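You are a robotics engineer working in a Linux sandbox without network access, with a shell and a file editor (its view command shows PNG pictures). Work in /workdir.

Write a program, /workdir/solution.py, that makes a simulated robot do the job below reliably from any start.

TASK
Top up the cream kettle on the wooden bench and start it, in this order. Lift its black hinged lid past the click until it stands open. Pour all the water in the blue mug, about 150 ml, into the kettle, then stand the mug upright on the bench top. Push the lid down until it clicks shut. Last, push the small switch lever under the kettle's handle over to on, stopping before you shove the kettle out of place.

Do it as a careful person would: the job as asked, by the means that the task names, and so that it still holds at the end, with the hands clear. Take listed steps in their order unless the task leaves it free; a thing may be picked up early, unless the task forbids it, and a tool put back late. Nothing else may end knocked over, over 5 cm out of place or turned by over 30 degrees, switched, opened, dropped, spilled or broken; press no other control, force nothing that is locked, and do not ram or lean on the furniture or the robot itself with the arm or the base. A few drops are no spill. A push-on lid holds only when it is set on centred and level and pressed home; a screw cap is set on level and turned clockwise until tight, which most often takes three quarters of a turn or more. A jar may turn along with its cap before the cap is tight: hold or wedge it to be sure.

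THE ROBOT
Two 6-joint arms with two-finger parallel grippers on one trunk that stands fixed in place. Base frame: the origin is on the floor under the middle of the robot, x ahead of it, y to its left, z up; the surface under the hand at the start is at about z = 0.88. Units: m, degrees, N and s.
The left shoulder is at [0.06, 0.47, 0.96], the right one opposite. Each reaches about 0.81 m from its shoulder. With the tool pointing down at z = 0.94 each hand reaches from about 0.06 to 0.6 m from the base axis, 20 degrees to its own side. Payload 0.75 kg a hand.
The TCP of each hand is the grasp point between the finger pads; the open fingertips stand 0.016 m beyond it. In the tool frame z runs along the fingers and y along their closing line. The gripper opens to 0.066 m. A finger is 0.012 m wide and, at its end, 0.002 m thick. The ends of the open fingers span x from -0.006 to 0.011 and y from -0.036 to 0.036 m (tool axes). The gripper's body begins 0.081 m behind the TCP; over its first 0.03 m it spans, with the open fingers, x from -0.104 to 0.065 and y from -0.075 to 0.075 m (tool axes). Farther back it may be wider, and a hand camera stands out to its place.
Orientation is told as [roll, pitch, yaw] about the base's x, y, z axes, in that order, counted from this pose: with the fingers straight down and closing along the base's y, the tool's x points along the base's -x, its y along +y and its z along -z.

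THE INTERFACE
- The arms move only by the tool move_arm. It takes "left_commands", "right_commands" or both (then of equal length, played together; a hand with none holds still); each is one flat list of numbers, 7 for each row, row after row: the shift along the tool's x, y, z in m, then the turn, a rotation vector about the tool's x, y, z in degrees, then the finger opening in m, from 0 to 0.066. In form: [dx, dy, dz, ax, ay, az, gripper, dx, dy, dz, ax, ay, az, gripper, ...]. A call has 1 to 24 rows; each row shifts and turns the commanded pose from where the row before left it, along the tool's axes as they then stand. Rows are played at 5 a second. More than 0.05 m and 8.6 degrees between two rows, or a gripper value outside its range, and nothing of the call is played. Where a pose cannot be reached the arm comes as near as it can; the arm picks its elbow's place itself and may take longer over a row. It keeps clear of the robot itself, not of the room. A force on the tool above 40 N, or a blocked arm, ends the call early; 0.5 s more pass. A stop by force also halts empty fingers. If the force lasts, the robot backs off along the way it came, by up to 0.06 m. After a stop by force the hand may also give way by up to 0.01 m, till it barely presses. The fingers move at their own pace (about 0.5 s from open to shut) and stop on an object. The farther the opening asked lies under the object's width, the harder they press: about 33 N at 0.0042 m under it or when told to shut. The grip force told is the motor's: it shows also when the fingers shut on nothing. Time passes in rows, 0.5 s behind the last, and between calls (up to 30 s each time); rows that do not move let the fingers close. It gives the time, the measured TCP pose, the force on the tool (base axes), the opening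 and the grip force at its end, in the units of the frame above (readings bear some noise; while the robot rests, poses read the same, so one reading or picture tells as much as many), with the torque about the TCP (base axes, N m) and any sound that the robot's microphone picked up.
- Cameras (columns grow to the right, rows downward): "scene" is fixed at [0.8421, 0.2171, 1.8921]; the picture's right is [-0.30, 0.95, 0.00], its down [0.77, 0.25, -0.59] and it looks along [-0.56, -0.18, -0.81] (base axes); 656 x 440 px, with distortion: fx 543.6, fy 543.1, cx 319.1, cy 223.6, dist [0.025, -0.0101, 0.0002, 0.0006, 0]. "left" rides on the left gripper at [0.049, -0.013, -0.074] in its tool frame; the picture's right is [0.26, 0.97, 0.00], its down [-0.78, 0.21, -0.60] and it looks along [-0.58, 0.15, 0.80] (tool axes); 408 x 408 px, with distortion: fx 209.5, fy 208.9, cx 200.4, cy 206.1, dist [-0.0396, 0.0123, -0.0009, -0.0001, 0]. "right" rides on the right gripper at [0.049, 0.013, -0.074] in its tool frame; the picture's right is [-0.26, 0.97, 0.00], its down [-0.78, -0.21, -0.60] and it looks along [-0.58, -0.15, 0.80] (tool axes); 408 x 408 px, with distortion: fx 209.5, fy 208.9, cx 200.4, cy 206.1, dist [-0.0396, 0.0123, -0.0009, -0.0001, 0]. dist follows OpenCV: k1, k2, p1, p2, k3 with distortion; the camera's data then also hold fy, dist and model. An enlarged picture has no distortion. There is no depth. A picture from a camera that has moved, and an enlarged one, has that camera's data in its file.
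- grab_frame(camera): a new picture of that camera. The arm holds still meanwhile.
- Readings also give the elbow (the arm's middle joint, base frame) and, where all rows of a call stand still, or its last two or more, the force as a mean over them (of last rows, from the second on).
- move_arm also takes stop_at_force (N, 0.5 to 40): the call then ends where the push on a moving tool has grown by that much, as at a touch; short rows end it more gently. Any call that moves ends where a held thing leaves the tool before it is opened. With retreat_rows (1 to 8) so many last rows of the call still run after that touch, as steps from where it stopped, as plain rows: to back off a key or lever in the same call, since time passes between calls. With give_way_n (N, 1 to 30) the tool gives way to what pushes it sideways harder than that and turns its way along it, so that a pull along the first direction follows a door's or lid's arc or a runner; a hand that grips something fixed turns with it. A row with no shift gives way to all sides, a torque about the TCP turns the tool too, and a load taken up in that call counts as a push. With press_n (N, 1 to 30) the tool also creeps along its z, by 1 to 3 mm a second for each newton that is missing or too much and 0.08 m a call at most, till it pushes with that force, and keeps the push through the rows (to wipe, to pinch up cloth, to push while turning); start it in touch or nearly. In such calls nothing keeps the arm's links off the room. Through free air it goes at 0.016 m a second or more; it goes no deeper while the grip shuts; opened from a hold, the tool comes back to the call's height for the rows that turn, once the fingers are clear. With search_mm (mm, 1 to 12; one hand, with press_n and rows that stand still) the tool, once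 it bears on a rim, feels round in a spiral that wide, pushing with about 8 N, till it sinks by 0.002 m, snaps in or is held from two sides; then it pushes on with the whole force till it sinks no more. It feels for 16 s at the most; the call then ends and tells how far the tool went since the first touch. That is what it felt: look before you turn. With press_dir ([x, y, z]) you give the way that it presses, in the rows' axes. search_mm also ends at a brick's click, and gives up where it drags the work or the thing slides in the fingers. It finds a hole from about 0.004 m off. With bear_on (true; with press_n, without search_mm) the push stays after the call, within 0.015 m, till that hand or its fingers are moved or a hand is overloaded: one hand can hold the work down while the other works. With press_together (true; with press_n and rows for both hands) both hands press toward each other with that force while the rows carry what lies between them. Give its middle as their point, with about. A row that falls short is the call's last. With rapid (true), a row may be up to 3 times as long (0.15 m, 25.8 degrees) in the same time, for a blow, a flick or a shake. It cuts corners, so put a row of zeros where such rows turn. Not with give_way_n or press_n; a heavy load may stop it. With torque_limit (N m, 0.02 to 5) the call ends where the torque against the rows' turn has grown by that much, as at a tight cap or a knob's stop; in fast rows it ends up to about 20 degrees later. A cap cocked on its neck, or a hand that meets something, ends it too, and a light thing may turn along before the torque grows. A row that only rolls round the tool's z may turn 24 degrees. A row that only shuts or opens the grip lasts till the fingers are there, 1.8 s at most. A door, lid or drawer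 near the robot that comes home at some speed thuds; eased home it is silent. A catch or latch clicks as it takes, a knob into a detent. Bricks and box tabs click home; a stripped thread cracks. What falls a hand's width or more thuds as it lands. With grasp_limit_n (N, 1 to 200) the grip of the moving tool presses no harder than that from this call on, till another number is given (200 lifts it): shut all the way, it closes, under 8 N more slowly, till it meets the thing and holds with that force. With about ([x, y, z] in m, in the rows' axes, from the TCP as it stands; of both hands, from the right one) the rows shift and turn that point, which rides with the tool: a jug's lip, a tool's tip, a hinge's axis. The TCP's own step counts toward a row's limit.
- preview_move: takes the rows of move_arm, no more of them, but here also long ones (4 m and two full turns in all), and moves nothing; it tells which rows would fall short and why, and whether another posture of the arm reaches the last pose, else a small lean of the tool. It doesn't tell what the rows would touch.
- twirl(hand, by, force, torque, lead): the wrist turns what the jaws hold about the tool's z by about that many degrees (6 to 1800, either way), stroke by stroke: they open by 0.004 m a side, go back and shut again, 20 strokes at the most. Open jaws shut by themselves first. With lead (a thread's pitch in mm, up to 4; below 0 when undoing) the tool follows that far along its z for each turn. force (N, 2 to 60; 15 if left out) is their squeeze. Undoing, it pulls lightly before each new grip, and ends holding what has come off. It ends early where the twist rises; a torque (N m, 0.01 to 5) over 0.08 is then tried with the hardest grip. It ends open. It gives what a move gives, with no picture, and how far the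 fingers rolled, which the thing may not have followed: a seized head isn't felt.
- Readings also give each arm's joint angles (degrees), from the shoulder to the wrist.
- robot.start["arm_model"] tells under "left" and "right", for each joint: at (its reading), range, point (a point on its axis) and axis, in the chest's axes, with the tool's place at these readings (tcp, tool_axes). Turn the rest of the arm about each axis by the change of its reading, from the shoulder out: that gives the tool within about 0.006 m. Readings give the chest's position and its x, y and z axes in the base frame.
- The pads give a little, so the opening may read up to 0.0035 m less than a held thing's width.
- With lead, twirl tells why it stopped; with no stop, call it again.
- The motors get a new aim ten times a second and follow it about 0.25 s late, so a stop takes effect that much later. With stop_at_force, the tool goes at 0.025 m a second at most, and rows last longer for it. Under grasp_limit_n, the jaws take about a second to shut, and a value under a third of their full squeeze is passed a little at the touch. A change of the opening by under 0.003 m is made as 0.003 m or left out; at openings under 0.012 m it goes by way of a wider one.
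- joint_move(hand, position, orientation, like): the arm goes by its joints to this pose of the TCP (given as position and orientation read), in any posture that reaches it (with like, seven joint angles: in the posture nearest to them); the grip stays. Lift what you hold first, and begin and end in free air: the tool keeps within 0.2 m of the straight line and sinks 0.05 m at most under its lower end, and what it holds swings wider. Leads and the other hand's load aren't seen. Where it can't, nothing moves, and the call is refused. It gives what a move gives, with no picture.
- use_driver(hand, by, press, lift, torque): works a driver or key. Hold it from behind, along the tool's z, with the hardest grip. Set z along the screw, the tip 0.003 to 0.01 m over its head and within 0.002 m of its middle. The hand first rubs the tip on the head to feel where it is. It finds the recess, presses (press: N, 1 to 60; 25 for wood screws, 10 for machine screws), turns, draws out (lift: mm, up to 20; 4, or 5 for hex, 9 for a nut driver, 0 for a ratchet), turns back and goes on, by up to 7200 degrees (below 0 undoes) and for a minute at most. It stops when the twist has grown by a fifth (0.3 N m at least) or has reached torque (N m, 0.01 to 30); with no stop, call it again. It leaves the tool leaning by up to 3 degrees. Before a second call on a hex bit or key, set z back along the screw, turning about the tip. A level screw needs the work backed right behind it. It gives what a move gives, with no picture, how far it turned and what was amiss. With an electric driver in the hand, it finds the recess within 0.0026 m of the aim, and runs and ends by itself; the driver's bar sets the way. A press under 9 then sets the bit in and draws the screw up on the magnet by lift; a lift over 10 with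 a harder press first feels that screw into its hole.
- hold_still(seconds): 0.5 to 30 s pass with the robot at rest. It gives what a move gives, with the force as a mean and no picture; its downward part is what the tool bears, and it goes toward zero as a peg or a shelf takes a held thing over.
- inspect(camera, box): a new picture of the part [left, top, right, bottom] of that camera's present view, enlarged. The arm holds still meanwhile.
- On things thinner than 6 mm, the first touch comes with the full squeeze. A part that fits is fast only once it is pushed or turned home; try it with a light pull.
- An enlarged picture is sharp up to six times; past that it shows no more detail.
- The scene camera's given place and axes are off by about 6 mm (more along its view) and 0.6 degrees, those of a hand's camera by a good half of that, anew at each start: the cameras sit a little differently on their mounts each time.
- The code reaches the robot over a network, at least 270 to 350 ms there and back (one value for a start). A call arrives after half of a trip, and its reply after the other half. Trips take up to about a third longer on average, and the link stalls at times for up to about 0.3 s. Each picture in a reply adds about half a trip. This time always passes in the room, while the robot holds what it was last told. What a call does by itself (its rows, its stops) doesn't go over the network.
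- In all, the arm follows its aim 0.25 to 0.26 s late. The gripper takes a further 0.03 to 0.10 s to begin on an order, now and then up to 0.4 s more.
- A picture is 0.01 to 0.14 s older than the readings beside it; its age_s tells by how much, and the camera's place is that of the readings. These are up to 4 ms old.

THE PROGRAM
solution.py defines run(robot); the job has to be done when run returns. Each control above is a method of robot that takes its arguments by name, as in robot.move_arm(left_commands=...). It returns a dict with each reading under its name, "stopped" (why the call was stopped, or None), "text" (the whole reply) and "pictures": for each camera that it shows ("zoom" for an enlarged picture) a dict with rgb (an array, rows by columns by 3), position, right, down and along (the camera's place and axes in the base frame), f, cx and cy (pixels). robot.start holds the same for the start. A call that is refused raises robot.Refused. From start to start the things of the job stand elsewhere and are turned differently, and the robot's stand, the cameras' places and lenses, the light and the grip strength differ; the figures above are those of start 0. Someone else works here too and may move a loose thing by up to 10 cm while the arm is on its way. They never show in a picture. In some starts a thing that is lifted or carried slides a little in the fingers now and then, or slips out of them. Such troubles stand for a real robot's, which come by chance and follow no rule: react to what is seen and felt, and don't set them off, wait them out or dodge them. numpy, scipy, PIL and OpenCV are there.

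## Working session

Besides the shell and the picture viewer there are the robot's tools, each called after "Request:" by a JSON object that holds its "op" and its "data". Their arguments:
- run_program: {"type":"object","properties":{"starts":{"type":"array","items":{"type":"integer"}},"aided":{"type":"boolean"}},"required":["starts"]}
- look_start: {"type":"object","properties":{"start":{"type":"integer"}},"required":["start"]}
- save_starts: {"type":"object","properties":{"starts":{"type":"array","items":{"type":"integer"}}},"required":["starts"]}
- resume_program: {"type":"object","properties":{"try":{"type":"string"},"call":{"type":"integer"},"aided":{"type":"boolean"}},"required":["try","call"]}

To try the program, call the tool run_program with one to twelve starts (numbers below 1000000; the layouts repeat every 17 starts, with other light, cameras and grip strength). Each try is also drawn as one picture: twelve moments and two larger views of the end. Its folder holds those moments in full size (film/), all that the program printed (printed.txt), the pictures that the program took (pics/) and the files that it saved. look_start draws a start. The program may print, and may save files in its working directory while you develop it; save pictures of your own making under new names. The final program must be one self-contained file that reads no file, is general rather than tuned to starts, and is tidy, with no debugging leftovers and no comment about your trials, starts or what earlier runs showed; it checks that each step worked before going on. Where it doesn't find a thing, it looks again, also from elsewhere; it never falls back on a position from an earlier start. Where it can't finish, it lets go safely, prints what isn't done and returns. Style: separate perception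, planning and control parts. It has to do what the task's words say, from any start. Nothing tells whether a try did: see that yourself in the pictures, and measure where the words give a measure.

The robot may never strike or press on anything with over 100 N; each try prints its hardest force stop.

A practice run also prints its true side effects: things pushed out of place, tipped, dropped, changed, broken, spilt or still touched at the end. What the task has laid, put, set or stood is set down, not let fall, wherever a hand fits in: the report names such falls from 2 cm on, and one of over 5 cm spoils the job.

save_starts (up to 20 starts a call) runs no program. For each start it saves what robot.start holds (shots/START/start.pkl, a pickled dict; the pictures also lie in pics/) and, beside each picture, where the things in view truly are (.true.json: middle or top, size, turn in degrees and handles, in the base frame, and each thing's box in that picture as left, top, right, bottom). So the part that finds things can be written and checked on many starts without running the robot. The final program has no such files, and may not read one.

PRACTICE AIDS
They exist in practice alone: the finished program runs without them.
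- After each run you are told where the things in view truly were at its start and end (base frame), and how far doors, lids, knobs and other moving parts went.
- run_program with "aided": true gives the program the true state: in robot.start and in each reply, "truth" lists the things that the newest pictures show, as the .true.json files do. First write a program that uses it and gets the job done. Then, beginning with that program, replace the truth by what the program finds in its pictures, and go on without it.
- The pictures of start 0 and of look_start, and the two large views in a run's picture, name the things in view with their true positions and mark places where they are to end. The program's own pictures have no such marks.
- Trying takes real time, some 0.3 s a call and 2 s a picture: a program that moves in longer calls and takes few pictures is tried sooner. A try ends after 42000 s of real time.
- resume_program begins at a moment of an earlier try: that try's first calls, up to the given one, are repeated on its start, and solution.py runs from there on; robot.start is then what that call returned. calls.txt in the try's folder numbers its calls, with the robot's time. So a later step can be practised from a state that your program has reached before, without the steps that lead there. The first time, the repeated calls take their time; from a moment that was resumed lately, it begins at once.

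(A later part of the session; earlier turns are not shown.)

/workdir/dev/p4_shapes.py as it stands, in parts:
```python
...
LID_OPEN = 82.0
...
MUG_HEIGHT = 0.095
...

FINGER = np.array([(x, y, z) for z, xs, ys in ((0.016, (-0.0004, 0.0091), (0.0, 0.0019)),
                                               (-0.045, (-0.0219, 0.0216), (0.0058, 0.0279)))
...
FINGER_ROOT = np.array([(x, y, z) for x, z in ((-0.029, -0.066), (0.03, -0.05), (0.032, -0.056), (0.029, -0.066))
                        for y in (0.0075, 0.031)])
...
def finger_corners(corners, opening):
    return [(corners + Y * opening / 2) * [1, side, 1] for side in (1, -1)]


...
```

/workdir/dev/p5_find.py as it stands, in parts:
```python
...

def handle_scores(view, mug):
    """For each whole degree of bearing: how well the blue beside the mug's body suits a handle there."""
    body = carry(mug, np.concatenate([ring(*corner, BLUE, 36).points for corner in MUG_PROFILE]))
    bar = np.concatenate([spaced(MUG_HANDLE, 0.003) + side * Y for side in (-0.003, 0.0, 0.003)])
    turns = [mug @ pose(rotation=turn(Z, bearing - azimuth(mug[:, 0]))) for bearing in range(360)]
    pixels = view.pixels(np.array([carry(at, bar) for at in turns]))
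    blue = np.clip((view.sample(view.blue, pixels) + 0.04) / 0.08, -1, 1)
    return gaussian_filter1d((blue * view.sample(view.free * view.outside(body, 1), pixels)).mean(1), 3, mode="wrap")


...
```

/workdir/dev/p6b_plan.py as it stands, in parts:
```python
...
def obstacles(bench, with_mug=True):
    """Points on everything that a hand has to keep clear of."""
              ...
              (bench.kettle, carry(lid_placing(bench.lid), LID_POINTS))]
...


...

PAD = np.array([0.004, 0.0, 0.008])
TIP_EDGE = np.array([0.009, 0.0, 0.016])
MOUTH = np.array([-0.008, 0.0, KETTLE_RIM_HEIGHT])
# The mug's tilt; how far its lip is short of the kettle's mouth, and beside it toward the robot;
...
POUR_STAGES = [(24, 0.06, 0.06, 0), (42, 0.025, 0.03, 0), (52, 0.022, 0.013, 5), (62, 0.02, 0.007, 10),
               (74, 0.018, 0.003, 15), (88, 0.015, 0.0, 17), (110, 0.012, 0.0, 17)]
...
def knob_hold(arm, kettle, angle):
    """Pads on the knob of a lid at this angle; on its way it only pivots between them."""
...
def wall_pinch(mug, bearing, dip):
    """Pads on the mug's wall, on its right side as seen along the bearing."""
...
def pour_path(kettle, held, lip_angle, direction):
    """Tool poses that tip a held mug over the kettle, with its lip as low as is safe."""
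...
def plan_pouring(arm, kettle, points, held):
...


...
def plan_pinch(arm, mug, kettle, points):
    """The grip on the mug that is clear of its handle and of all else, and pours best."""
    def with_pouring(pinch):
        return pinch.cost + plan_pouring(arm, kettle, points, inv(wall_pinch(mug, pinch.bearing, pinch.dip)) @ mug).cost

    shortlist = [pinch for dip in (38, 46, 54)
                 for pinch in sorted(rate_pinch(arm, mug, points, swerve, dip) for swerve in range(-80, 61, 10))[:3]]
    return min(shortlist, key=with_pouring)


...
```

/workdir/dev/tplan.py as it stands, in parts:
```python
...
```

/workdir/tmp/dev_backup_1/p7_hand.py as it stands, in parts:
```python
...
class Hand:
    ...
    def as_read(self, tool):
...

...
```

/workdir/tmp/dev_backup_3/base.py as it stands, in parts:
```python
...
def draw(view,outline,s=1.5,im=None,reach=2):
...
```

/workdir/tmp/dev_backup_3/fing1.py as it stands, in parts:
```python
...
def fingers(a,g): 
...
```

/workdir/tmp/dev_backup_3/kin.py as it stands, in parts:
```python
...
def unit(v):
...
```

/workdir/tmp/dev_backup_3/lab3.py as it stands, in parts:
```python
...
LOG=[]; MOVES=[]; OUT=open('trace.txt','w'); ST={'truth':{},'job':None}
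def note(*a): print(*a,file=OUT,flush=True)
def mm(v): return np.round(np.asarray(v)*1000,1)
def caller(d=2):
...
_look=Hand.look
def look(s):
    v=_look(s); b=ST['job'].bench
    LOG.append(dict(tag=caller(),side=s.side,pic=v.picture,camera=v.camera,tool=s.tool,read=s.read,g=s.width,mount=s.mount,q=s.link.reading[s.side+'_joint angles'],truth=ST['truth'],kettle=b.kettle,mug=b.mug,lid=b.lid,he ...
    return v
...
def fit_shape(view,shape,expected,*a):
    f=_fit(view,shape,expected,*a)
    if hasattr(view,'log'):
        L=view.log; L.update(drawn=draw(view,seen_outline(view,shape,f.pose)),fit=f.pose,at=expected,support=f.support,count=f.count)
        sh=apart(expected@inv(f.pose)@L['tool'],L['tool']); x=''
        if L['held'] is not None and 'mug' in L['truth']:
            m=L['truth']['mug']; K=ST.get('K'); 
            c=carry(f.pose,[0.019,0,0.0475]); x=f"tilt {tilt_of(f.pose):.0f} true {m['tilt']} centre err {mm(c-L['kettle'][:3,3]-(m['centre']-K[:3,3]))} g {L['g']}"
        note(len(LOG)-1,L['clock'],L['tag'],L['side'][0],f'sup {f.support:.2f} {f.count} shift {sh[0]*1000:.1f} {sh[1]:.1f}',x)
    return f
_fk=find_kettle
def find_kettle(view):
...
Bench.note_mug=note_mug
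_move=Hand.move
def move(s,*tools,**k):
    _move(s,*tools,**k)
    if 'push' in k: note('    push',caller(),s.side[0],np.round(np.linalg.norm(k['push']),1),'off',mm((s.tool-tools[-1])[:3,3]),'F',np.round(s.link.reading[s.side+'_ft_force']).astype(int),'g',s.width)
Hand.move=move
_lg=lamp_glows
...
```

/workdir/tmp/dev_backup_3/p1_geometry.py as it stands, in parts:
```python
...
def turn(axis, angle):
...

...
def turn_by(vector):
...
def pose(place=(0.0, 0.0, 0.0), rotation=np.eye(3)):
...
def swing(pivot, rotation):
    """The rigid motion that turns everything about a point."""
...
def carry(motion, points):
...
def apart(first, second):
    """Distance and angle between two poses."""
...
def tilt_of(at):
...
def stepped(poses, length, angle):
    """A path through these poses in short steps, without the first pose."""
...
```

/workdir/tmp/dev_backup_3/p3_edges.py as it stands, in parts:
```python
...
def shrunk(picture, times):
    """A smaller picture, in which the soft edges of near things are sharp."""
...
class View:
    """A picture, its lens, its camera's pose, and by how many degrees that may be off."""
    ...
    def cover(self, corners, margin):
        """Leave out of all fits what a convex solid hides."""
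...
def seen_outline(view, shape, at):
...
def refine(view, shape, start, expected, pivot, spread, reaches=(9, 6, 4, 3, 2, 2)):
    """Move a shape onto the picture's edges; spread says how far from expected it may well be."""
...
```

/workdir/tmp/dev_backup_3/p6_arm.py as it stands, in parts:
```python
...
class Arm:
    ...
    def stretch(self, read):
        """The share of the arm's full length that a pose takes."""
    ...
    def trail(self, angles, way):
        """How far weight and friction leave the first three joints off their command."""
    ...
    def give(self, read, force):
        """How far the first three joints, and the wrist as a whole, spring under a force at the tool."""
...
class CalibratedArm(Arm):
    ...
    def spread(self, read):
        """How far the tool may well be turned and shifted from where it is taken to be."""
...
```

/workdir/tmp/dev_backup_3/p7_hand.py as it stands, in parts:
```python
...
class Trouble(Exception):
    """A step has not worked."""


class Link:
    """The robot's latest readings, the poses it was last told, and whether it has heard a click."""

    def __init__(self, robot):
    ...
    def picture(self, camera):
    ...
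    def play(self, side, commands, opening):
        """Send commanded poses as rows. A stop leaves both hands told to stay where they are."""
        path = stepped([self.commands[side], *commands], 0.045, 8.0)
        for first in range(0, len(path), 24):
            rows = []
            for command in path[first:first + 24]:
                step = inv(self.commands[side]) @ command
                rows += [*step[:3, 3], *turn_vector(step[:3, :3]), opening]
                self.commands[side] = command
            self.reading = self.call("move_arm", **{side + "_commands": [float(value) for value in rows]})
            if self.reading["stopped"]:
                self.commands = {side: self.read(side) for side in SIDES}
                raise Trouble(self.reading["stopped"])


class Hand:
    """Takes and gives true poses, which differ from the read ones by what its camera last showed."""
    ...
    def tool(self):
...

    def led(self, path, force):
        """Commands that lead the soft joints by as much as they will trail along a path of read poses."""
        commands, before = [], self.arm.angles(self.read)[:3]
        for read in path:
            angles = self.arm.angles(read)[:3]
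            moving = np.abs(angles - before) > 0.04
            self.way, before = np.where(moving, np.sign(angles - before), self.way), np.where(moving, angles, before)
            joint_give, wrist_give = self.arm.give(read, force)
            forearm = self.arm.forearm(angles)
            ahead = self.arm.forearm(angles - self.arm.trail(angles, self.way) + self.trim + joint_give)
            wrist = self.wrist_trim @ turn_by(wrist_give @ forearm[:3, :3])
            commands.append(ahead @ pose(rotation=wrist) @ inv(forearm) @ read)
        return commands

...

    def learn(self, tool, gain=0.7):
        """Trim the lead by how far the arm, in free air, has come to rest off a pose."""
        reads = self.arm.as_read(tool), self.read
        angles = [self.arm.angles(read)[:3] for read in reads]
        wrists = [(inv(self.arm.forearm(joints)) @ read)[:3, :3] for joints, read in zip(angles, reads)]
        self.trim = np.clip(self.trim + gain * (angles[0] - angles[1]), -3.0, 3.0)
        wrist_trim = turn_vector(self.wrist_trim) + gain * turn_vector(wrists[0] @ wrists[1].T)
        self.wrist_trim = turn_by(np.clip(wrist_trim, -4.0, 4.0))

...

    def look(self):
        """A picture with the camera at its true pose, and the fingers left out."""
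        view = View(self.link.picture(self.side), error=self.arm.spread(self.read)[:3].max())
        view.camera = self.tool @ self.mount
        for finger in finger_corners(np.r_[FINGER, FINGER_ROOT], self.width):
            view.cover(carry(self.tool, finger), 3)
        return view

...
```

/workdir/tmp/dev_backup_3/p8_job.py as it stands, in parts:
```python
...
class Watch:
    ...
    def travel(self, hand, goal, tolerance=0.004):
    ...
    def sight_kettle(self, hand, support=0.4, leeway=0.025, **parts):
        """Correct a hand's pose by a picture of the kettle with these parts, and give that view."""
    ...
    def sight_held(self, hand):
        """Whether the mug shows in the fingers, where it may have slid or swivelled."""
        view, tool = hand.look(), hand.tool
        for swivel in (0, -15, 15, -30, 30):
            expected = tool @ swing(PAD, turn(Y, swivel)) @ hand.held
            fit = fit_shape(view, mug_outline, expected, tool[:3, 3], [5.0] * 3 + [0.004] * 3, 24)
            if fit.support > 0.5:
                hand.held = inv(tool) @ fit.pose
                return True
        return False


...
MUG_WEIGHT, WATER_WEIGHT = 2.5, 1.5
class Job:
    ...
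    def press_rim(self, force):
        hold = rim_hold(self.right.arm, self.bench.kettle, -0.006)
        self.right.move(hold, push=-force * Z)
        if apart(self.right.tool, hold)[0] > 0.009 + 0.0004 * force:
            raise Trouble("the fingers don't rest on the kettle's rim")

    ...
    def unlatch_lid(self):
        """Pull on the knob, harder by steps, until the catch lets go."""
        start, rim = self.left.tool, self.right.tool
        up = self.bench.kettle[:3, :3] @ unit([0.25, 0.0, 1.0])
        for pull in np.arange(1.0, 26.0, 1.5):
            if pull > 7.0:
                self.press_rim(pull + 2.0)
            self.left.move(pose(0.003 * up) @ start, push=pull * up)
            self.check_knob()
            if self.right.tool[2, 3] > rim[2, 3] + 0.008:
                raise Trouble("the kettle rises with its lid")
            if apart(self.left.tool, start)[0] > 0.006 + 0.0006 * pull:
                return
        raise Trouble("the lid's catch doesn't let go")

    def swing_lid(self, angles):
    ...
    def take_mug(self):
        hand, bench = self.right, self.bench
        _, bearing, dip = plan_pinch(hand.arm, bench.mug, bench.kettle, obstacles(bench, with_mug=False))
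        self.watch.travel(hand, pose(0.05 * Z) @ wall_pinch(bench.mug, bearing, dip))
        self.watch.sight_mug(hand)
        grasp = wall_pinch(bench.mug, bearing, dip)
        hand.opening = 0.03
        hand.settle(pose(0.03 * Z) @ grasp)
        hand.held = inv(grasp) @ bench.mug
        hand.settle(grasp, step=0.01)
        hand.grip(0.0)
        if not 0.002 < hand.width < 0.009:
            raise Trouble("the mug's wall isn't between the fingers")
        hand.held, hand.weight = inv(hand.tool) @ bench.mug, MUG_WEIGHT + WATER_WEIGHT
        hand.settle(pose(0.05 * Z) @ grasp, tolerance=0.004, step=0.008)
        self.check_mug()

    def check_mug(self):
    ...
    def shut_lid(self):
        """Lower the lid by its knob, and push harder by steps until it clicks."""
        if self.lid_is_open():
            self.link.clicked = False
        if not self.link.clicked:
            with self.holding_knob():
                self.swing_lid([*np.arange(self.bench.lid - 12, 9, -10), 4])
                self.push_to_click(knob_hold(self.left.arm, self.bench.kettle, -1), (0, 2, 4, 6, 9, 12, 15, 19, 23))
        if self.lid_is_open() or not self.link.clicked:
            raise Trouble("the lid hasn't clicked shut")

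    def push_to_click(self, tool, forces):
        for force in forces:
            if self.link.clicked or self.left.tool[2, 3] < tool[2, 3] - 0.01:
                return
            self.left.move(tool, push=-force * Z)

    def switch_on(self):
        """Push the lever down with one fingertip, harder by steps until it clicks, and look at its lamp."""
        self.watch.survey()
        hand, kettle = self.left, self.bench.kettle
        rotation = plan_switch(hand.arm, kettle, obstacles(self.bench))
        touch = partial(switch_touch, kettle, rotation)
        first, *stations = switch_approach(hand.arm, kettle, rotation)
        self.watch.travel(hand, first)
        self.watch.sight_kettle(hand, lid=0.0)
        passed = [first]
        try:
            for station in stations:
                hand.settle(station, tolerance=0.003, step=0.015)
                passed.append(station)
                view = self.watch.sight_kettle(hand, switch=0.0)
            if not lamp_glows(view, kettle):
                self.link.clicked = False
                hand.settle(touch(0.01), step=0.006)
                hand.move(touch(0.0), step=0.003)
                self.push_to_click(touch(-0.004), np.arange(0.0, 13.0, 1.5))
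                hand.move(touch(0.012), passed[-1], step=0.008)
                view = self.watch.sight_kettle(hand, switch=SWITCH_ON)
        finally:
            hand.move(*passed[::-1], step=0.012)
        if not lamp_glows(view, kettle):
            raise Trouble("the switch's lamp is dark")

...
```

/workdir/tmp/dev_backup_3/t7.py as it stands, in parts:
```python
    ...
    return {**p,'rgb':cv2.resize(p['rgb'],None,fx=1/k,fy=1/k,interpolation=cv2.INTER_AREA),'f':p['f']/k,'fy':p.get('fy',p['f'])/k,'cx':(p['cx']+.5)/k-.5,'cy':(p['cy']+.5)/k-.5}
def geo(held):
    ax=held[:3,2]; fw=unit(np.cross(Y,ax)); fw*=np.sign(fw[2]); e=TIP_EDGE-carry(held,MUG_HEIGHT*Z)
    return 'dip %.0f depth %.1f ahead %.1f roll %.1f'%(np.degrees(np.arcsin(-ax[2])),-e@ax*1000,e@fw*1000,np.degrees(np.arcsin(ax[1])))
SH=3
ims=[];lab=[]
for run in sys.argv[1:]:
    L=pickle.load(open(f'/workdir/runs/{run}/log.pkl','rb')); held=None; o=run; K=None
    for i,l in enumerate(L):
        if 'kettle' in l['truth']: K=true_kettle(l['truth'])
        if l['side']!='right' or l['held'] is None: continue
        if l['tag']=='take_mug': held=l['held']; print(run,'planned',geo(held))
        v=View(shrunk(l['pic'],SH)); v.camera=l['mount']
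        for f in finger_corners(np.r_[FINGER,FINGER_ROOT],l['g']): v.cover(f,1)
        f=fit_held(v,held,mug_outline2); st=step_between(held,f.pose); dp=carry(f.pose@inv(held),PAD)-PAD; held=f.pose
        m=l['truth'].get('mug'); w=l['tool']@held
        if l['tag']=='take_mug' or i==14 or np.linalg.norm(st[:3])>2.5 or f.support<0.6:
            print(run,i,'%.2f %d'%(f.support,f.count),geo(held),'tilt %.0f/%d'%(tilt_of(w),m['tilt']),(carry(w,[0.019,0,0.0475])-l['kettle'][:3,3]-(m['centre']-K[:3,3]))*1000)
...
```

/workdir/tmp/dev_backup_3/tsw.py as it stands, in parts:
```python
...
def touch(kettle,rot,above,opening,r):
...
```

```bash
cd /workdir/dev; python3 - <<'E'
def sub(f,a,b):
    s=open(f).read(); assert s.count(a)==1,(f,a,s.count(a)); open(f,'w').write(s.replace(a,b))
sub('p6b_plan.py','''    """The grip on the mug that is clear of its handle and of all else, and pours best."""
    def with_pouring(pinch):
        return pinch.cost + plan_pouring(arm, kettle, points, inv(wall_pinch(mug, pinch.bearing, pinch.dip)) @ mug).cost
''','''    """The grip on the mug that is clear of its handle and of all else, and pours best even if it swivels a little."""
    def with_pouring(pinch):
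        held = swing(PAD, turn(Y, -8)) @ inv(wall_pinch(mug, pinch.bearing, pinch.dip)) @ mug
        return pinch.cost + plan_pouring(arm, kettle, points, held).cost
''')
sub('p7_hand.py','''    """A step has not worked."""
''','''    """A step has not worked."""


class Overload(Trouble):
    """A move was stopped by the force that the robot read."""
''')
sub('p7_hand.py','''                raise Trouble(self.reading["stopped"])''','''                raise (Overload if "force" in self.reading["stopped"] else Trouble)(self.reading["stopped"])''')
s=open('p7_hand.py').read()
a=s.index('    def led(self'); b=s.index('    def learn(')
s=s[:a]+'''    def lead(self, read, force=np.zeros(3)):
        """The command that leaves the soft joints at a read pose, with the tool pushing by a force."""
        angles = self.arm.angles(read)[:3]
        joint_give, wrist_give = self.arm.give(read, force + self.weight * Z)
        forearm = self.arm.forearm(angles)
        ahead = self.arm.forearm(angles - self.arm.trail(angles, self.way) + self.trim + joint_give)
        wrist = self.wrist_trim @ turn_by(wrist_give @ forearm[:3, :3])
        return ahead @ pose(rotation=wrist) @ inv(forearm) @ read

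    def follow(self, path):
        """Go along read poses, with each joint led the way that it is turning."""
        commands, before = [], self.arm.angles(self.read)[:3]
        for read in path:
            angles = self.arm.angles(read)[:3]
            moving = np.abs(angles - before) > 0.04
            self.way, before = np.where(moving, np.sign(angles - before), self.way), np.where(moving, angles, before)
            commands.append(self.lead(read))
        self.link.play(self.side, commands, self.opening)

    def move(self, *tools, step=0.025, angle=6.0):
        """Go through these poses, so far and by such an angle in a row.

        A stretched arm reads its joints' friction as a large force. After such a stop
        the move goes on, for as long as the hand gets ahead.
        """
        goals = [self.arm.as_read(tool) for tool in tools]
        if max(map(self.arm.stretch, goals)) > max(0.992, self.arm.stretch(self.read)):
            raise Trouble(f"the {self.side} arm doesn't reach that far")
        for stops in range(6):
            path = stepped([self.read, *goals], step, angle)
            try:
                return self.follow(path)
            except Overload:
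                passed = np.argmin([np.hypot(*np.divide(apart(self.read, read), (step, angle))) for read in path])
                if self.arm.stretch(self.read) < 0.9 or (stops and apart(self.read, path[0])[0] < step / 2 and not passed):
                    raise
                goals = path[passed:]
        raise Trouble(f"the {self.side} arm is stopped again and again")

    def push(self, tool, force):
        """Lead the joints past a pose so that the tool, if it is held there, pushes with this force in N."""
        read = self.arm.as_read(tool)
        self.way = np.clip(self.arm.give(read, force)[0] / 0.05, -1, 1)
        self.link.play(self.side, [self.lead(read, force)], self.opening)

'''+s[b:]
open('p7_hand.py','w').write(s)
sub('p7_hand.py','''    def look(self):
        """A picture with the camera at its true pose, and the fingers left out."""
        view = View(self.link.picture(self.side), error=self.arm.spread(self.read)[:3].max())
        view.camera = self.tool @ self.mount
        for finger in finger_corners(np.r_[FINGER, FINGER_ROOT], self.width):
            view.cover(carry(self.tool, finger), 3)
''','''    def look(self, shrink=1):
        """A picture with the camera at its true pose, and the fingers left out."""
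        view = View(shrunk(self.link.picture(self.side), shrink), error=self.arm.spread(self.read)[:3].max())
        view.camera = self.tool @ self.mount
        for finger in finger_corners(np.r_[FINGER, FINGER_ROOT], self.width):
            view.cover(carry(self.tool, finger), 3 // shrink)
''')
sub('p8_job.py','''        view, tool = hand.look(), hand.tool
        for swivel in (0, -15, 15, -30, 30):
            expected = tool @ swing(PAD, turn(Y, swivel)) @ hand.held
            fit = fit_shape(view, mug_outline, expected, tool[:3, 3], [5.0] * 3 + [0.004] * 3, 24)
            if fit.support > 0.5:
                hand.held = inv(tool) @ fit.pose
                return True
        return False
''','''        view = hand.look(shrink=3)
        view.camera = hand.mount
        fit = fit_held_mug(view, hand.held)
        if fit.support > 0.45:
            hand.held = fit.pose
        return fit.support > 0.45
''')
sub('p5_find.py','''def handle_scores(''','''def fit_held_mug(view, held):
    """The pose of the mug in the tool's frame. It swivels between the pads more readily than it slides."""
    starts = [swing(PAD, turn(Y, swivel)) @ held for swivel in range(-24, 25, 8)]
    return max((refine(view, held_mug_outline, start, held, PAD, [5, 10, 5, 0.004, 0.002, 0.004]) for start in starts),
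               key=lambda fit: fit.count)


def handle_scores(''')
sub('p6b_plan.py','''PAD = np.array([0.004, 0.0, 0.008])
TIP_EDGE = np.array([0.009, 0.0, 0.016])
''','')
sub('p4_shapes.py','''FINGER = np.array(''','''# The gripper, in the tool's frame.
PAD = np.array([0.004, 0.0, 0.008])
TIP_EDGE = np.array([0.009, 0.0, 0.016])
FINGER = np.array(''')
sub('p8_job.py','self.right.move(hold, push=-force * Z)','self.right.push(hold, -force * Z)')
sub('p8_job.py','self.left.move(pose(0.003 * up) @ start, push=pull * up)','self.left.push(start, pull * up)')
sub('p8_job.py','np.arange(1.0, 26.0, 1.5)','np.arange(2.5, 28.0, 1.5)')
sub('p8_job.py','apart(self.left.tool, start)[0] > 0.006 + 0.0006 * pull','apart(self.left.tool, start)[0] > 0.006 + 0.0005 * pull')
sub('p8_job.py','''                self.swing_lid([*np.arange(self.bench.lid - 12, 9, -10), 4])
                self.push_to_click(knob_hold(self.left.arm, self.bench.kettle, -1), (0, 2, 4, 6, 9, 12, 15, 19, 23))
''','''                self.swing_lid([*np.arange(self.bench.lid - 12, 9, -10), 2])
                self.push_to_click((2, 4, 6, 8, 11, 14, 17, 21, 25))
''')
sub('p8_job.py','''    def push_to_click(self, tool, forces):
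        for force in forces:
            if self.link.clicked or self.left.tool[2, 3] < tool[2, 3] - 0.01:
                return
            self.left.move(tool, push=-force * Z)
''','''    def push_to_click(self, forces):
        """Push down with one force after another, until a click is heard or the hand has sunk."""
        start = self.left.tool
        for force in forces:
            if self.link.clicked or self.left.tool[2, 3] < start[2, 3] - 0.014:
                return
            self.left.push(start, -force * Z)
''')
sub('p8_job.py','''                hand.move(touch(0.0), step=0.003)
                self.push_to_click(touch(-0.004), np.arange(0.0, 13.0, 1.5))
''','''                hand.move(touch(-0.002), step=0.003)
                self.push_to_click(np.arange(1.5, 14.0, 1.5))
''')
sub('p8_job.py','''        hand, bench = self.right, self.bench
        _, lip_angle, direction = plan_pouring(hand.arm, bench.kettle, obstacles(bench, with_mug=False), hand.held)
        passed = pour_path(bench.kettle, hand.held, lip_angle, direction)[:1]
        self.watch.travel(hand, passed[0])
        self.watch.sight_kettle(self.left, leeway=0.012, lid=LID_OPEN)
        try:
            for stage in range(1, len(POUR_STAGES)):
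                self.check_mug()
                passed.append(pour_path(bench.kettle, hand.held, lip_angle, direction)[stage])
                hand.weight = MUG_WEIGHT + WATER_WEIGHT * np.interp(POUR_STAGES[stage][0], [58, 85], [1, 0])
                hand.move(passed[-1], step=0.006, angle=2.0)
''','''        """Tip the mug by stages, each suited to the way that it then sits in the fingers."""
        hand, kettle, points = self.right, self.bench.kettle, obstacles(self.bench, with_mug=False)

        def stage_pose(stage):
            if plan.cost > 4.0:
                raise Trouble("the mug sits in the fingers so that it can't be poured")
            return pour_path(kettle, hand.held, plan.lip_angle, plan.direction)[stage]

        plan = plan_pouring(hand.arm, kettle, points, hand.held)
        passed = [stage_pose(0)]
        self.watch.travel(hand, passed[0])
        self.watch.sight_kettle(self.left, leeway=0.012, lid=LID_OPEN)
        try:
            for stage in range(1, len(POUR_STAGES)):
                self.check_mug()
                plan = adapt_pouring(hand.arm, kettle, points, hand.held, plan, stage)
                passed.append(stage_pose(stage))
                hand.weight = MUG_WEIGHT + WATER_WEIGHT * np.interp(POUR_STAGES[stage][0], [58, 85], [1, 0])
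                hand.move(passed[-1], step=0.006, angle=2.0)
''')
# harness
sub('lab3.py','''def look(s):
    v=_look(s);''','''def look(s,**k):
    v=_look(s,**k);''')
sub('lab3.py','''        if L['held'] is not None and 'mug' in L['truth']:
            m=L['truth']['mug']; K=ST.get('K'); 
            c=carry(f.pose,[0.019,0,0.0475]); x=f"tilt {tilt_of(f.pose):.0f} true {m['tilt']} centre err {mm(c-L['kettle'][:3,3]-(m['centre']-K[:3,3]))} g {L['g']}"
''','')
sub('lab3.py','''_fk=find_kettle''','''def geo(held):
    ax=held[:3,2]; fw=unit(np.cross(Y,ax)); fw*=np.sign(fw[2]); e=TIP_EDGE-carry(held,MUG_HEIGHT*Z)
    return 'dip %.0f depth %.1f ahead %.1f roll %.1f'%(np.degrees(np.arcsin(-ax[2])),-e@ax*1000,e@fw*1000,np.degrees(np.arcsin(ax[1])))
_fh=fit_held_mug
def fit_held_mug(view,held):
    f=_fh(view,held); L=view.log; L.update(drawn=draw(view,seen_outline(view,held_mug_outline,f.pose),s=4),fit=f.pose,support=f.support,count=f.count); w=L['tool']@f.pose; x=f'tilt {tilt_of(w):.0f}'
    if L['tag']=='take_mug': note('    planned',geo(held))
    if 'mug' in L['truth'] and 'K' in ST:
        m=L['truth']['mug']; x+=f"/{m['tilt']} err {mm(carry(w,[0.019,0,0.0475])-L['kettle'][:3,3]-(m['centre']-ST['K'][:3,3]))}"
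    note(len(LOG)-1,L['clock'],L['tag'],f'held {f.support:.2f} {f.count}',geo(f.pose),x,'g',L['g'],'str %.2f'%ST['job'].right.arm.stretch(L['read'])); return f
_ap=adapt_pouring
def adapt_pouring(arm,kettle,points,held,plan,stage):
    p=_ap(arm,kettle,points,held,plan,stage)
    if stage==1 or p[1:]!=plan[1:] or p.cost>1.5: note('    plan',stage,np.round(plan,1),np.round(p,1))
    return p
_fk=find_kettle''')
sub('lab3.py','''_move=Hand.move
def move(s,*tools,**k):
    _move(s,*tools,**k)
    if 'push' in k: note('    push',caller(),s.side[0],np.round(np.linalg.norm(k['push']),1),'off',mm((s.tool-tools[-1])[:3,3]),'F',np.round(s.link.reading[s.side+'_ft_force']).astype(int),'g',s.width)
Hand.move=move''','''_push=Hand.push
def push(s,tool,force):
    _push(s,tool,force)
    note('    push',caller(),s.side[0],np.round(np.linalg.norm(force),1),'off',mm((s.tool-tool)[:3,3]),'F',np.round(s.link.reading[s.side+'_ft_force']).astype(int),'g',s.width)
Hand.push=push''')
E
python3 -c "import lab2"; python3 tplan.py "[2,3,11,12,14,16]" "[-17,-8,0,8,17]"
```

```text
2 0.94 sw 20 dip 46 h -61 room 0.028 2.8s | 0.86 a20 s0 str 0.91 rm 20 | 0.47 a0 s10 str 0.89 rm 24 | 0.46 a0 s0 str 0.86 rm 22 | 0.41 a0 s-10 str 0.84 rm 22 | 0.28 a0 s-20 str 0.81 rm 24
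3 0.08 sw -20 dip 46 h -91 room 0.100 2.9s | 0.86 a0 s20 str 0.93 rm 23 | 0.47 a0 s10 str 0.89 rm 24 | 0.47 a0 s0 str 0.85 rm 22 | 0.41 a0 s-10 str 0.83 rm 22 | 0.29 a0 s-20 str 0.80 rm 24
11 0.27 sw 40 dip 38 h -74 room 0.058 2.9s | 0.95 a20 s0 str 0.92 rm 23 | 0.62 a0 s0 str 0.91 rm 23 | 0.48 a0 s-10 str 0.89 rm 22 | 0.42 a0 s-20 str 0.87 rm 22 | 0.40 a0 s-20 str 0.83 rm 23
12 0.19 sw 20 dip 38 h -96 room 0.088 2.9s | 1.34 a20 s10 str 0.95 rm 23 | 0.91 a0 s10 str 0.94 rm 24 | 0.60 a0 s0 str 0.91 rm 23 | 0.42 a0 s-10 str 0.89 rm 23 | 0.34 a0 s-20 str 0.86 rm 23
14 1.19 sw 30 dip 38 h -64 room 0.022 2.9s | 1.37 a20 s10 str 0.96 rm 23 | 0.97 a20 s-10 str 0.93 rm 23 | 0.64 a0 s0 str 0.92 rm 23 | 0.44 a0 s-10 str 0.89 rm 23 | 0.34 a0 s-20 str 0.87 rm 23
16 0.57 sw -70 dip 46 h -140 room 0.044 3.3s | 5.79 a20 s10 str 0.97 rm 24 | 1.32 a0 s10 str 0.94 rm 25 | 1.15 a0 s10 str 0.90 rm 23 | 0.99 a-20 s20 str 0.92 rm 20 | 0.66 a0 s-30 str 0.87 rm 20
```

```bash
cd /workdir/dev; python3 - <<'E'
def sub(f,a,b):
    s=open(f).read(); assert s.count(a)==1,(f,a,s.count(a)); open(f,'w').write(s.replace(a,b))
sub('p7_hand.py','''            path = stepped([self.read, *goals], step, angle)
            try:
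                return self.follow(path)
            except Overload:
                passed = np.argmin([np.hypot(*np.divide(apart(self.read, read), (step, angle))) for read in path])
                if self.arm.stretch(self.read) < 0.9 or (stops and apart(self.read, path[0])[0] < step / 2 and not passed):
                    raise
                goals = path[passed:]
''','''            start, path = self.read, stepped([self.read, *goals], step, angle)
            try:
                return self.follow(path)
            except Overload:
                if self.arm.stretch(self.read) < 0.9 or (stops and apart(self.read, start)[0] < 0.003):
                    raise
            goals = path[np.argmin([np.hypot(*np.divide(apart(self.read, read), (step, angle))) for read in path]):]
''')
E
python3 -c "import lab2"
```

```text
(no output)
```

Request:
{"op": "run_program", "data": {"starts": [14,12,1,3,4,6], "aided": true}}

```text
start 14: the program ran to its end; ended at 245 s after 149 calls; force stops 0; side effects: none; picture: runs/018_start14/film.png
truly, at the start (base frame, m): kettle lid middle [0.501, 0.003, 1.095], turned to -0.0 degrees (shut 0.0, open 82.0); mug middle [0.579, -0.194, 0.927], turned -95.0 degrees; kettle middle [0.502, 0.031, 0.994], turned 90.0 degrees; merchandise bench top [0.615, -0.45, 0.88], turned -90.0 degrees; kettle switch middle [0.599, 0.055, 0.918], turned to -0.0 degrees (shut 0.0, open 14.0); badge press ram middle [0.565, -0.4, 1.027], slid to -0.0 (shut 0.0, open 0.078); heat press lid middle [0.579, 0.6, 1.217], turned to 55.0 degrees (shut -1.0, open 55.0); badge blank middle [0.402, -0.58, 0.882], turned -90.0 degrees; badge press lever middle [0.621, -0.4, 1.255], turned to -0.0 degrees (shut 0.0, open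 60.0); badge blank middle [0.492, -0.58, 0.882], turned -90.0 degrees; badge blank middle [0.582, -0.58, 0.882], turned -90.0 degrees
truly, at the end (base frame, m): kettle lid middle [0.502, 0.004, 1.095], turned to -0.0 degrees (shut 0.0, open 82.0); mug middle [0.581, -0.19, 0.927], turned -100.0 degrees; kettle middle [0.504, 0.032, 0.994], turned 89.0 degrees; merchandise bench top [0.615, -0.45, 0.88], turned -90.0 degrees; kettle switch middle [0.6, 0.053, 0.909], turned to 14.0 degrees (shut 0.0, open 14.0); heat press power switch middle [0.406, 0.327, 0.934], turned to -12.0 degrees (shut -12.0, open 12.0); heat press heat knob middle [0.4, 0.377, 0.932], turned to 0.0 degrees (shut 0.0, open 270.0); badge press lever middle [0.621, -0.4, 1.255], turned to -0.0 degrees (shut 0.0, open 60.0); badge press ram middle [0.565, -0.4, 1.027], slid to -0.0 (shut 0.0, open 0.078); kettle base middle [0.502, 0.0, 0.891], turned 90.0 degrees
truly, parts that move: kettle lid turns from 0 (shut) to 82 (open) degrees: -0 at the start, -0 to 82 on the way, -0 at the end; kettle switch turns from 0 (shut) to 14 (open) degrees: -0 at the start, -0 to 14 on the way, 14 at the end; badge press ram slides from 0 (shut) to 78 (open) mm: -0 at the start, -0 to -0 on the way, -0 at the end; heat press lid turns from -1 (shut) to 55 (open) degrees: 55 at the start, 55 to 55 on the way, 55 at the end; badge press lever turns from 0 (shut) to 60 (open) degrees: -0 at the start, -0 to -0 on the way, -0 at the end; heat press power switch turns from -12 (shut) to 12 (open) degrees: -12 at the start, -12 to -12 on the way, -12 at the end; heat press heat knob turns from 0 (shut) to 270 (open) degrees: 0 at the start, 0 to 0 on the way, 0 at the end
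top_up: the mug isn't in the fingers
Done.

start 12: the program ran to its end; ended at 212 s after 122 calls; force stops 0; side effects: none; picture: runs/018_start12/film.png
truly, at the start (base frame, m): kettle lid middle [0.499, -0.001, 1.095], turned to -0.0 degrees (shut 0.0, open 82.0); mug middle [0.401, -0.192, 0.927], turned -127.0 degrees; kettle middle [0.5, 0.026, 0.994], turned 90.0 degrees; merchandise bench top [0.665, -0.5, 0.88], turned -90.0 degrees; kettle switch middle [0.597, 0.05, 0.918], turned to -0.0 degrees (shut 0.0, open 14.0); badge blank middle [0.4, -0.585, 0.882], turned -90.0 degrees; badge press ram middle [0.615, -0.45, 1.027], slid to -0.0 (shut 0.0, open 0.078); heat press lid middle [0.629, 0.55, 1.217], turned to 55.0 degrees (shut -1.0, open 55.0); badge blank middle [0.49, -0.585, 0.882], turned -90.0 degrees; badge press lever middle [0.671, -0.45, 1.255], turned to -0.0 degrees (shut 0.0, open 60.0); badge blank middle [0.58, -0.585, 0.882], turned -90.0 degrees
truly, at the end (base frame, m): kettle lid middle [0.495, 0.001, 1.095], turned to -0.0 degrees (shut 0.0, open 82.0); mug middle [0.399, -0.194, 0.927], turned -135.0 degrees; kettle middle [0.497, 0.029, 0.994], turned 87.0 degrees; merchandise bench top [0.665, -0.5, 0.88], turned -90.0 degrees; kettle switch middle [0.594, 0.048, 0.909], turned to 14.0 degrees (shut 0.0, open 14.0); heat press power switch middle [0.456, 0.277, 0.934], turned to -12.0 degrees (shut -12.0, open 12.0); heat press heat knob middle [0.45, 0.327, 0.932], turned to 0.0 degrees (shut 0.0, open 270.0); kettle base middle [0.5, -0.005, 0.891], turned 90.0 degrees
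truly, parts that move: kettle lid turns from 0 (shut) to 82 (open) degrees: -0 at the start, -0 to 82 on the way, -0 at the end; kettle switch turns from 0 (shut) to 14 (open) degrees: -0 at the start, -0 to 14 on the way, 14 at the end; badge press ram slides from 0 (shut) to 78 (open) mm: -0 at the start, -0 to -0 on the way, -0 at the end; heat press lid turns from -1 (shut) to 55 (open) degrees: 55 at the start, 55 to 55 on the way, 55 at the end; badge press lever turns from 0 (shut) to 60 (open) degrees: -0 at the start, -0 to -0 on the way, -0 at the end; heat press power switch turns from -12 (shut) to 12 (open) degrees: -12 at the start, -12 to -12 on the way, -12 at the end; heat press heat knob turns from 0 (shut) to 270 (open) degrees: 0 at the start, 0 to 0 on the way, 0 at the end
Done.

start 1: the program ran to its end; ended at 206 s after 123 calls; force stops 0; side effects: none; picture: runs/018_start1/film.png
truly, at the start (base frame, m): kettle lid middle [0.399, -0.095, 1.095], turned to -0.0 degrees (shut 0.0, open 82.0); mug middle [0.366, -0.346, 0.927], turned -22.0 degrees; kettle middle [0.4, -0.067, 0.994], turned 90.0 degrees; merchandise bench top [0.565, -0.4, 0.88], turned -90.0 degrees; kettle switch middle [0.497, -0.043, 0.918], turned to -0.0 degrees (shut 0.0, open 14.0); heat press heat knob middle [0.35, 0.427, 0.932], turned to 0.0 degrees (shut 0.0, open 270.0); heat press power switch middle [0.356, 0.377, 0.934], turned to -12.0 degrees (shut -12.0, open 12.0); badge press ram middle [0.515, -0.35, 1.027], slid to -0.0 (shut 0.0, open 0.078); heat press lid middle [0.529, 0.65, 1.217], turned to 55.0 degrees (shut -1.0, open 55.0); badge press lever middle [0.571, -0.35, 1.255], turned to -0.0 degrees (shut 0.0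, open 60.0); badge blank middle [0.3, -0.678, 0.882], turned -90.0 degrees; badge blank middle [0.39, -0.678, 0.882], turned -90.0 degrees; badge blank middle [0.48, -0.678, 0.882], turned -90.0 degrees
truly, at the end (base frame, m): kettle lid middle [0.399, -0.094, 1.095], turned to -0.0 degrees (shut 0.0, open 82.0); mug middle [0.363, -0.345, 0.927], turned -27.0 degrees; kettle middle [0.402, -0.066, 0.994], turned 85.0 degrees; merchandise bench top [0.565, -0.4, 0.88], turned -90.0 degrees; kettle switch middle [0.499, -0.05, 0.909], turned to 14.0 degrees (shut 0.0, open 14.0); badge press ram middle [0.515, -0.35, 1.027], slid to -0.0 (shut 0.0, open 0.078); badge press lever middle [0.571, -0.35, 1.255], turned to -0.0 degrees (shut 0.0, open 60.0); kettle base middle [0.4, -0.098, 0.891], turned 90.0 degrees; heat press power switch middle [0.356, 0.377, 0.934], turned to -12.0 degrees (shut -12.0, open 12.0)
truly, parts that move: kettle lid turns from 0 (shut) to 82 (open) degrees: -0 at the start, -0 to 82 on the way, -0 at the end; kettle switch turns from 0 (shut) to 14 (open) degrees: -0 at the start, -0 to 14 on the way, 14 at the end; heat press heat knob turns from 0 (shut) to 270 (open) degrees: 0 at the start, 0 to 0 on the way, 0 at the end; heat press power switch turns from -12 (shut) to 12 (open) degrees: -12 at the start, -12 to -12 on the way, -12 at the end; badge press ram slides from 0 (shut) to 78 (open) mm: -0 at the start, -0 to -0 on the way, -0 at the end; heat press lid turns from -1 (shut) to 55 (open) degrees: 55 at the start, 55 to 55 on the way, 55 at the end; badge press lever turns from 0 (shut) to 60 (open) degrees: -0 at the start, -0 to -0 on the way, -0 at the end
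Done.

start 3: the program ran to its end; ended at 206 s after 123 calls; force stops 0; side effects: none; picture: runs/018_start3/film.png
truly, at the start (base frame, m): kettle lid middle [0.449, -0.056, 1.095], turned to -0.0 degrees (shut 0.0, open 82.0); mug middle [0.298, -0.232, 0.927], turned -158.0 degrees; kettle middle [0.45, -0.028, 0.994], turned 90.0 degrees; merchandise bench top [0.615, -0.4, 0.88], turned -90.0 degrees; kettle switch middle [0.547, -0.004, 0.918], turned to -0.0 degrees (shut 0.0, open 14.0); heat press heat knob middle [0.4, 0.427, 0.932], turned to 0.0 degrees (shut 0.0, open 270.0); badge press ram middle [0.565, -0.35, 1.027], slid to -0.0 (shut 0.0, open 0.078); badge blank middle [0.35, -0.639, 0.882], turned -90.0 degrees; heat press lid middle [0.579, 0.65, 1.217], turned to 55.0 degrees (shut -1.0, open 55.0); badge blank middle [0.44, -0.639, 0.882], turned -90.0 degrees; badge press lever middle [0.621, -0.35, 1.255], turned to -0.0 degrees (shut 0.0, open 60.0); badge blank middle [0.53, -0.639, 0.882], turned -90.0 degrees
truly, at the end (base frame, m): kettle lid middle [0.449, -0.055, 1.095], turned to -0.0 degrees (shut 0.0, open 82.0); mug middle [0.297, -0.232, 0.927], turned -160.0 degrees; kettle middle [0.452, -0.028, 0.994], turned 85.0 degrees; merchandise bench top [0.615, -0.4, 0.88], turned -90.0 degrees; kettle switch middle [0.549, -0.012, 0.909], turned to 14.0 degrees (shut 0.0, open 14.0); kettle base middle [0.45, -0.059, 0.891], turned 90.0 degrees; badge press ram middle [0.565, -0.35, 1.027], slid to -0.0 (shut 0.0, open 0.078); badge press lever middle [0.621, -0.35, 1.255], turned to -0.0 degrees (shut 0.0, open 60.0); heat press power switch middle [0.406, 0.377, 0.934], turned to -12.0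 degrees (shut -12.0, open 12.0); heat press heat knob middle [0.4, 0.427, 0.932], turned to 0.0 degrees (shut 0.0, open 270.0)
truly, parts that move: kettle lid turns from 0 (shut) to 82 (open) degrees: -0 at the start, -0 to 82 on the way, -0 at the end; kettle switch turns from 0 (shut) to 14 (open) degrees: -0 at the start, -0 to 14 on the way, 14 at the end; heat press heat knob turns from 0 (shut) to 270 (open) degrees: 0 at the start, 0 to 0 on the way, 0 at the end; badge press ram slides from 0 (shut) to 78 (open) mm: -0 at the start, -0 to -0 on the way, -0 at the end; heat press lid turns from -1 (shut) to 55 (open) degrees: 55 at the start, 55 to 55 on the way, 55 at the end; badge press lever turns from 0 (shut) to 60 (open) degrees: -0 at the start, -0 to -0 on the way, -0 at the end; heat press power switch turns from -12 (shut) to 12 (open) degrees: -12 at the start, -12 to -12 on the way, -12 at the end
Done.

start 4: the program ran to its end; ended at 207 s after 121 calls; force stops 0; side effects: none; picture: runs/018_start4/film.png
truly, at the start (base frame, m): kettle lid middle [0.449, -0.073, 1.095], turned to -0.0 degrees (shut 0.0, open 82.0); mug middle [0.383, -0.299, 0.927], turned 86.0 degrees; kettle middle [0.45, -0.045, 0.994], turned 90.0 degrees; merchandise bench top [0.615, -0.35, 0.88], turned -90.0 degrees; kettle switch middle [0.547, -0.021, 0.918], turned to -0.0 degrees (shut 0.0, open 14.0); heat press heat knob middle [0.4, 0.477, 0.932], turned to 0.0 degrees (shut 0.0, open 270.0); heat press power switch middle [0.406, 0.427, 0.934], turned to -12.0 degrees (shut -12.0, open 12.0); badge blank middle [0.35, -0.656, 0.882], turned -90.0 degrees; badge press ram middle [0.565, -0.3, 1.027], slid to -0.0 (shut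 0.0, open 0.078); badge blank middle [0.44, -0.656, 0.882], turned -90.0 degrees; heat press lid middle [0.579, 0.7, 1.217], turned to 55.0 degrees (shut -1.0, open 55.0); badge press lever middle [0.621, -0.3, 1.255], turned to -0.0 degrees (shut 0.0, open 60.0); badge blank middle [0.53, -0.656, 0.882], turned -90.0 degrees
truly, at the end (base frame, m): kettle lid middle [0.446, -0.07, 1.095], turned to -0.0 degrees (shut 0.0, open 82.0); mug middle [0.383, -0.3, 0.927], turned 83.0 degrees; kettle middle [0.448, -0.042, 0.994], turned 88.0 degrees; merchandise bench top [0.615, -0.35, 0.88], turned -90.0 degrees; kettle switch middle [0.544, -0.022, 0.909], turned to 14.0 degrees (shut 0.0, open 14.0); badge press ram middle [0.565, -0.3, 1.027], slid to -0.0 (shut 0.0, open 0.078); badge press lever middle [0.621, -0.3, 1.255], turned to -0.0 degrees (shut 0.0, open 60.0); kettle base middle [0.45, -0.076, 0.891], turned 90.0 degrees; heat press power switch middle [0.406, 0.427, 0.934], turned to -12.0 degrees (shut -12.0, open 12.0)
truly, parts that move: kettle lid turns from 0 (shut) to 82 (open) degrees: -0 at the start, -0 to 82 on the way, -0 at the end; kettle switch turns from 0 (shut) to 14 (open) degrees: -0 at the start, -0 to 14 on the way, 14 at the end; heat press heat knob turns from 0 (shut) to 270 (open) degrees: 0 at the start, 0 to 0 on the way, 0 at the end; heat press power switch turns from -12 (shut) to 12 (open) degrees: -12 at the start, -12 to -12 on the way, -12 at the end; badge press ram slides from 0 (shut) to 78 (open) mm: -0 at the start, -0 to -0 on the way, -0 at the end; heat press lid turns from -1 (shut) to 55 (open) degrees: 55 at the start, 55 to 55 on the way, 55 at the end; badge press lever turns from 0 (shut) to 60 (open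) degrees: -0 at the start, -0 to -0 on the way, -0 at the end
Done.

start 6: the program ran to its end; ended at 204 s after 129 calls; force stops 0; side effects: none; picture: runs/018_start6/film.png
truly, at the start (base frame, m): kettle lid middle [0.399, -0.079, 1.095], turned to -0.0 degrees (shut 0.0, open 82.0); mug middle [0.438, -0.25, 0.927], turned -15.0 degrees; kettle middle [0.4, -0.051, 0.994], turned 90.0 degrees; merchandise bench top [0.565, -0.45, 0.88], turned -90.0 degrees; kettle switch middle [0.497, -0.027, 0.918], turned to -0.0 degrees (shut 0.0, open 14.0); heat press heat knob middle [0.35, 0.377, 0.932], turned to 0.0 degrees (shut 0.0, open 270.0); badge press ram middle [0.515, -0.4, 1.027], slid to -0.0 (shut 0.0, open 0.078); heat press lid middle [0.529, 0.6, 1.217], turned to 55.0 degrees (shut -1.0, open 55.0); heat press power switch middle [0.356, 0.327, 0.934], turned to -12.0 degrees (shut -12.0, open 12.0); badge press lever middle [0.571, -0.4, 1.255], turned to -0.0 degrees (shut 0.0, open 60.0); badge blank middle [0.3, -0.662, 0.882], turned -90.0 degrees; badge blank middle [0.39, -0.662, 0.882], turned -90.0 degrees; badge blank middle [0.48, -0.662, 0.882], turned -90.0 degrees
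truly, at the end (base frame, m): kettle lid middle [0.399, -0.078, 1.095], turned to -0.0 degrees (shut 0.0, open 82.0); mug middle [0.438, -0.249, 0.927], turned -14.0 degrees; kettle middle [0.4, -0.05, 0.994], turned 88.0 degrees; merchandise bench top [0.565, -0.45, 0.88], turned -90.0 degrees; kettle switch middle [0.496, -0.03, 0.909], turned to 14.0 degrees (shut 0.0, open 14.0); heat press power switch middle [0.356, 0.327, 0.934], turned to -12.0 degrees (shut -12.0, open 12.0); badge press ram middle [0.515, -0.4, 1.027], slid to -0.0 (shut 0.0, open 0.078); badge press lever middle [0.571, -0.4, 1.255], turned to -0.0 degrees (shut 0.0, open 60.0); kettle base middle [0.4, -0.082, 0.891], turned 90.0 degrees; heat press heat knob middle [0.35, 0.377, 0.932], turned to 0.0 degrees (shut 0.0, open 270.0)
truly, parts that move: kettle lid turns from 0 (shut) to 82 (open) degrees: -0 at the start, -0 to 82 on the way, -0 at the end; kettle switch turns from 0 (shut) to 14 (open) degrees: -0 at the start, -0 to 14 on the way, 14 at the end; heat press heat knob turns from 0 (shut) to 270 (open) degrees: 0 at the start, 0 to 0 on the way, 0 at the end; badge press ram slides from 0 (shut) to 78 (open) mm: -0 at the start, -0 to -0 on the way, -0 at the end; heat press lid turns from -1 (shut) to 55 (open) degrees: 55 at the start, 55 to 55 on the way, 55 at the end; heat press power switch turns from -12 (shut) to 12 (open) degrees: -12 at the start, -12 to -12 on the way, -12 at the end; badge press lever turns from 0 (shut) to 60 (open) degrees: -0 at the start, -0 to -0 on the way, -0 at the end
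Done.
```

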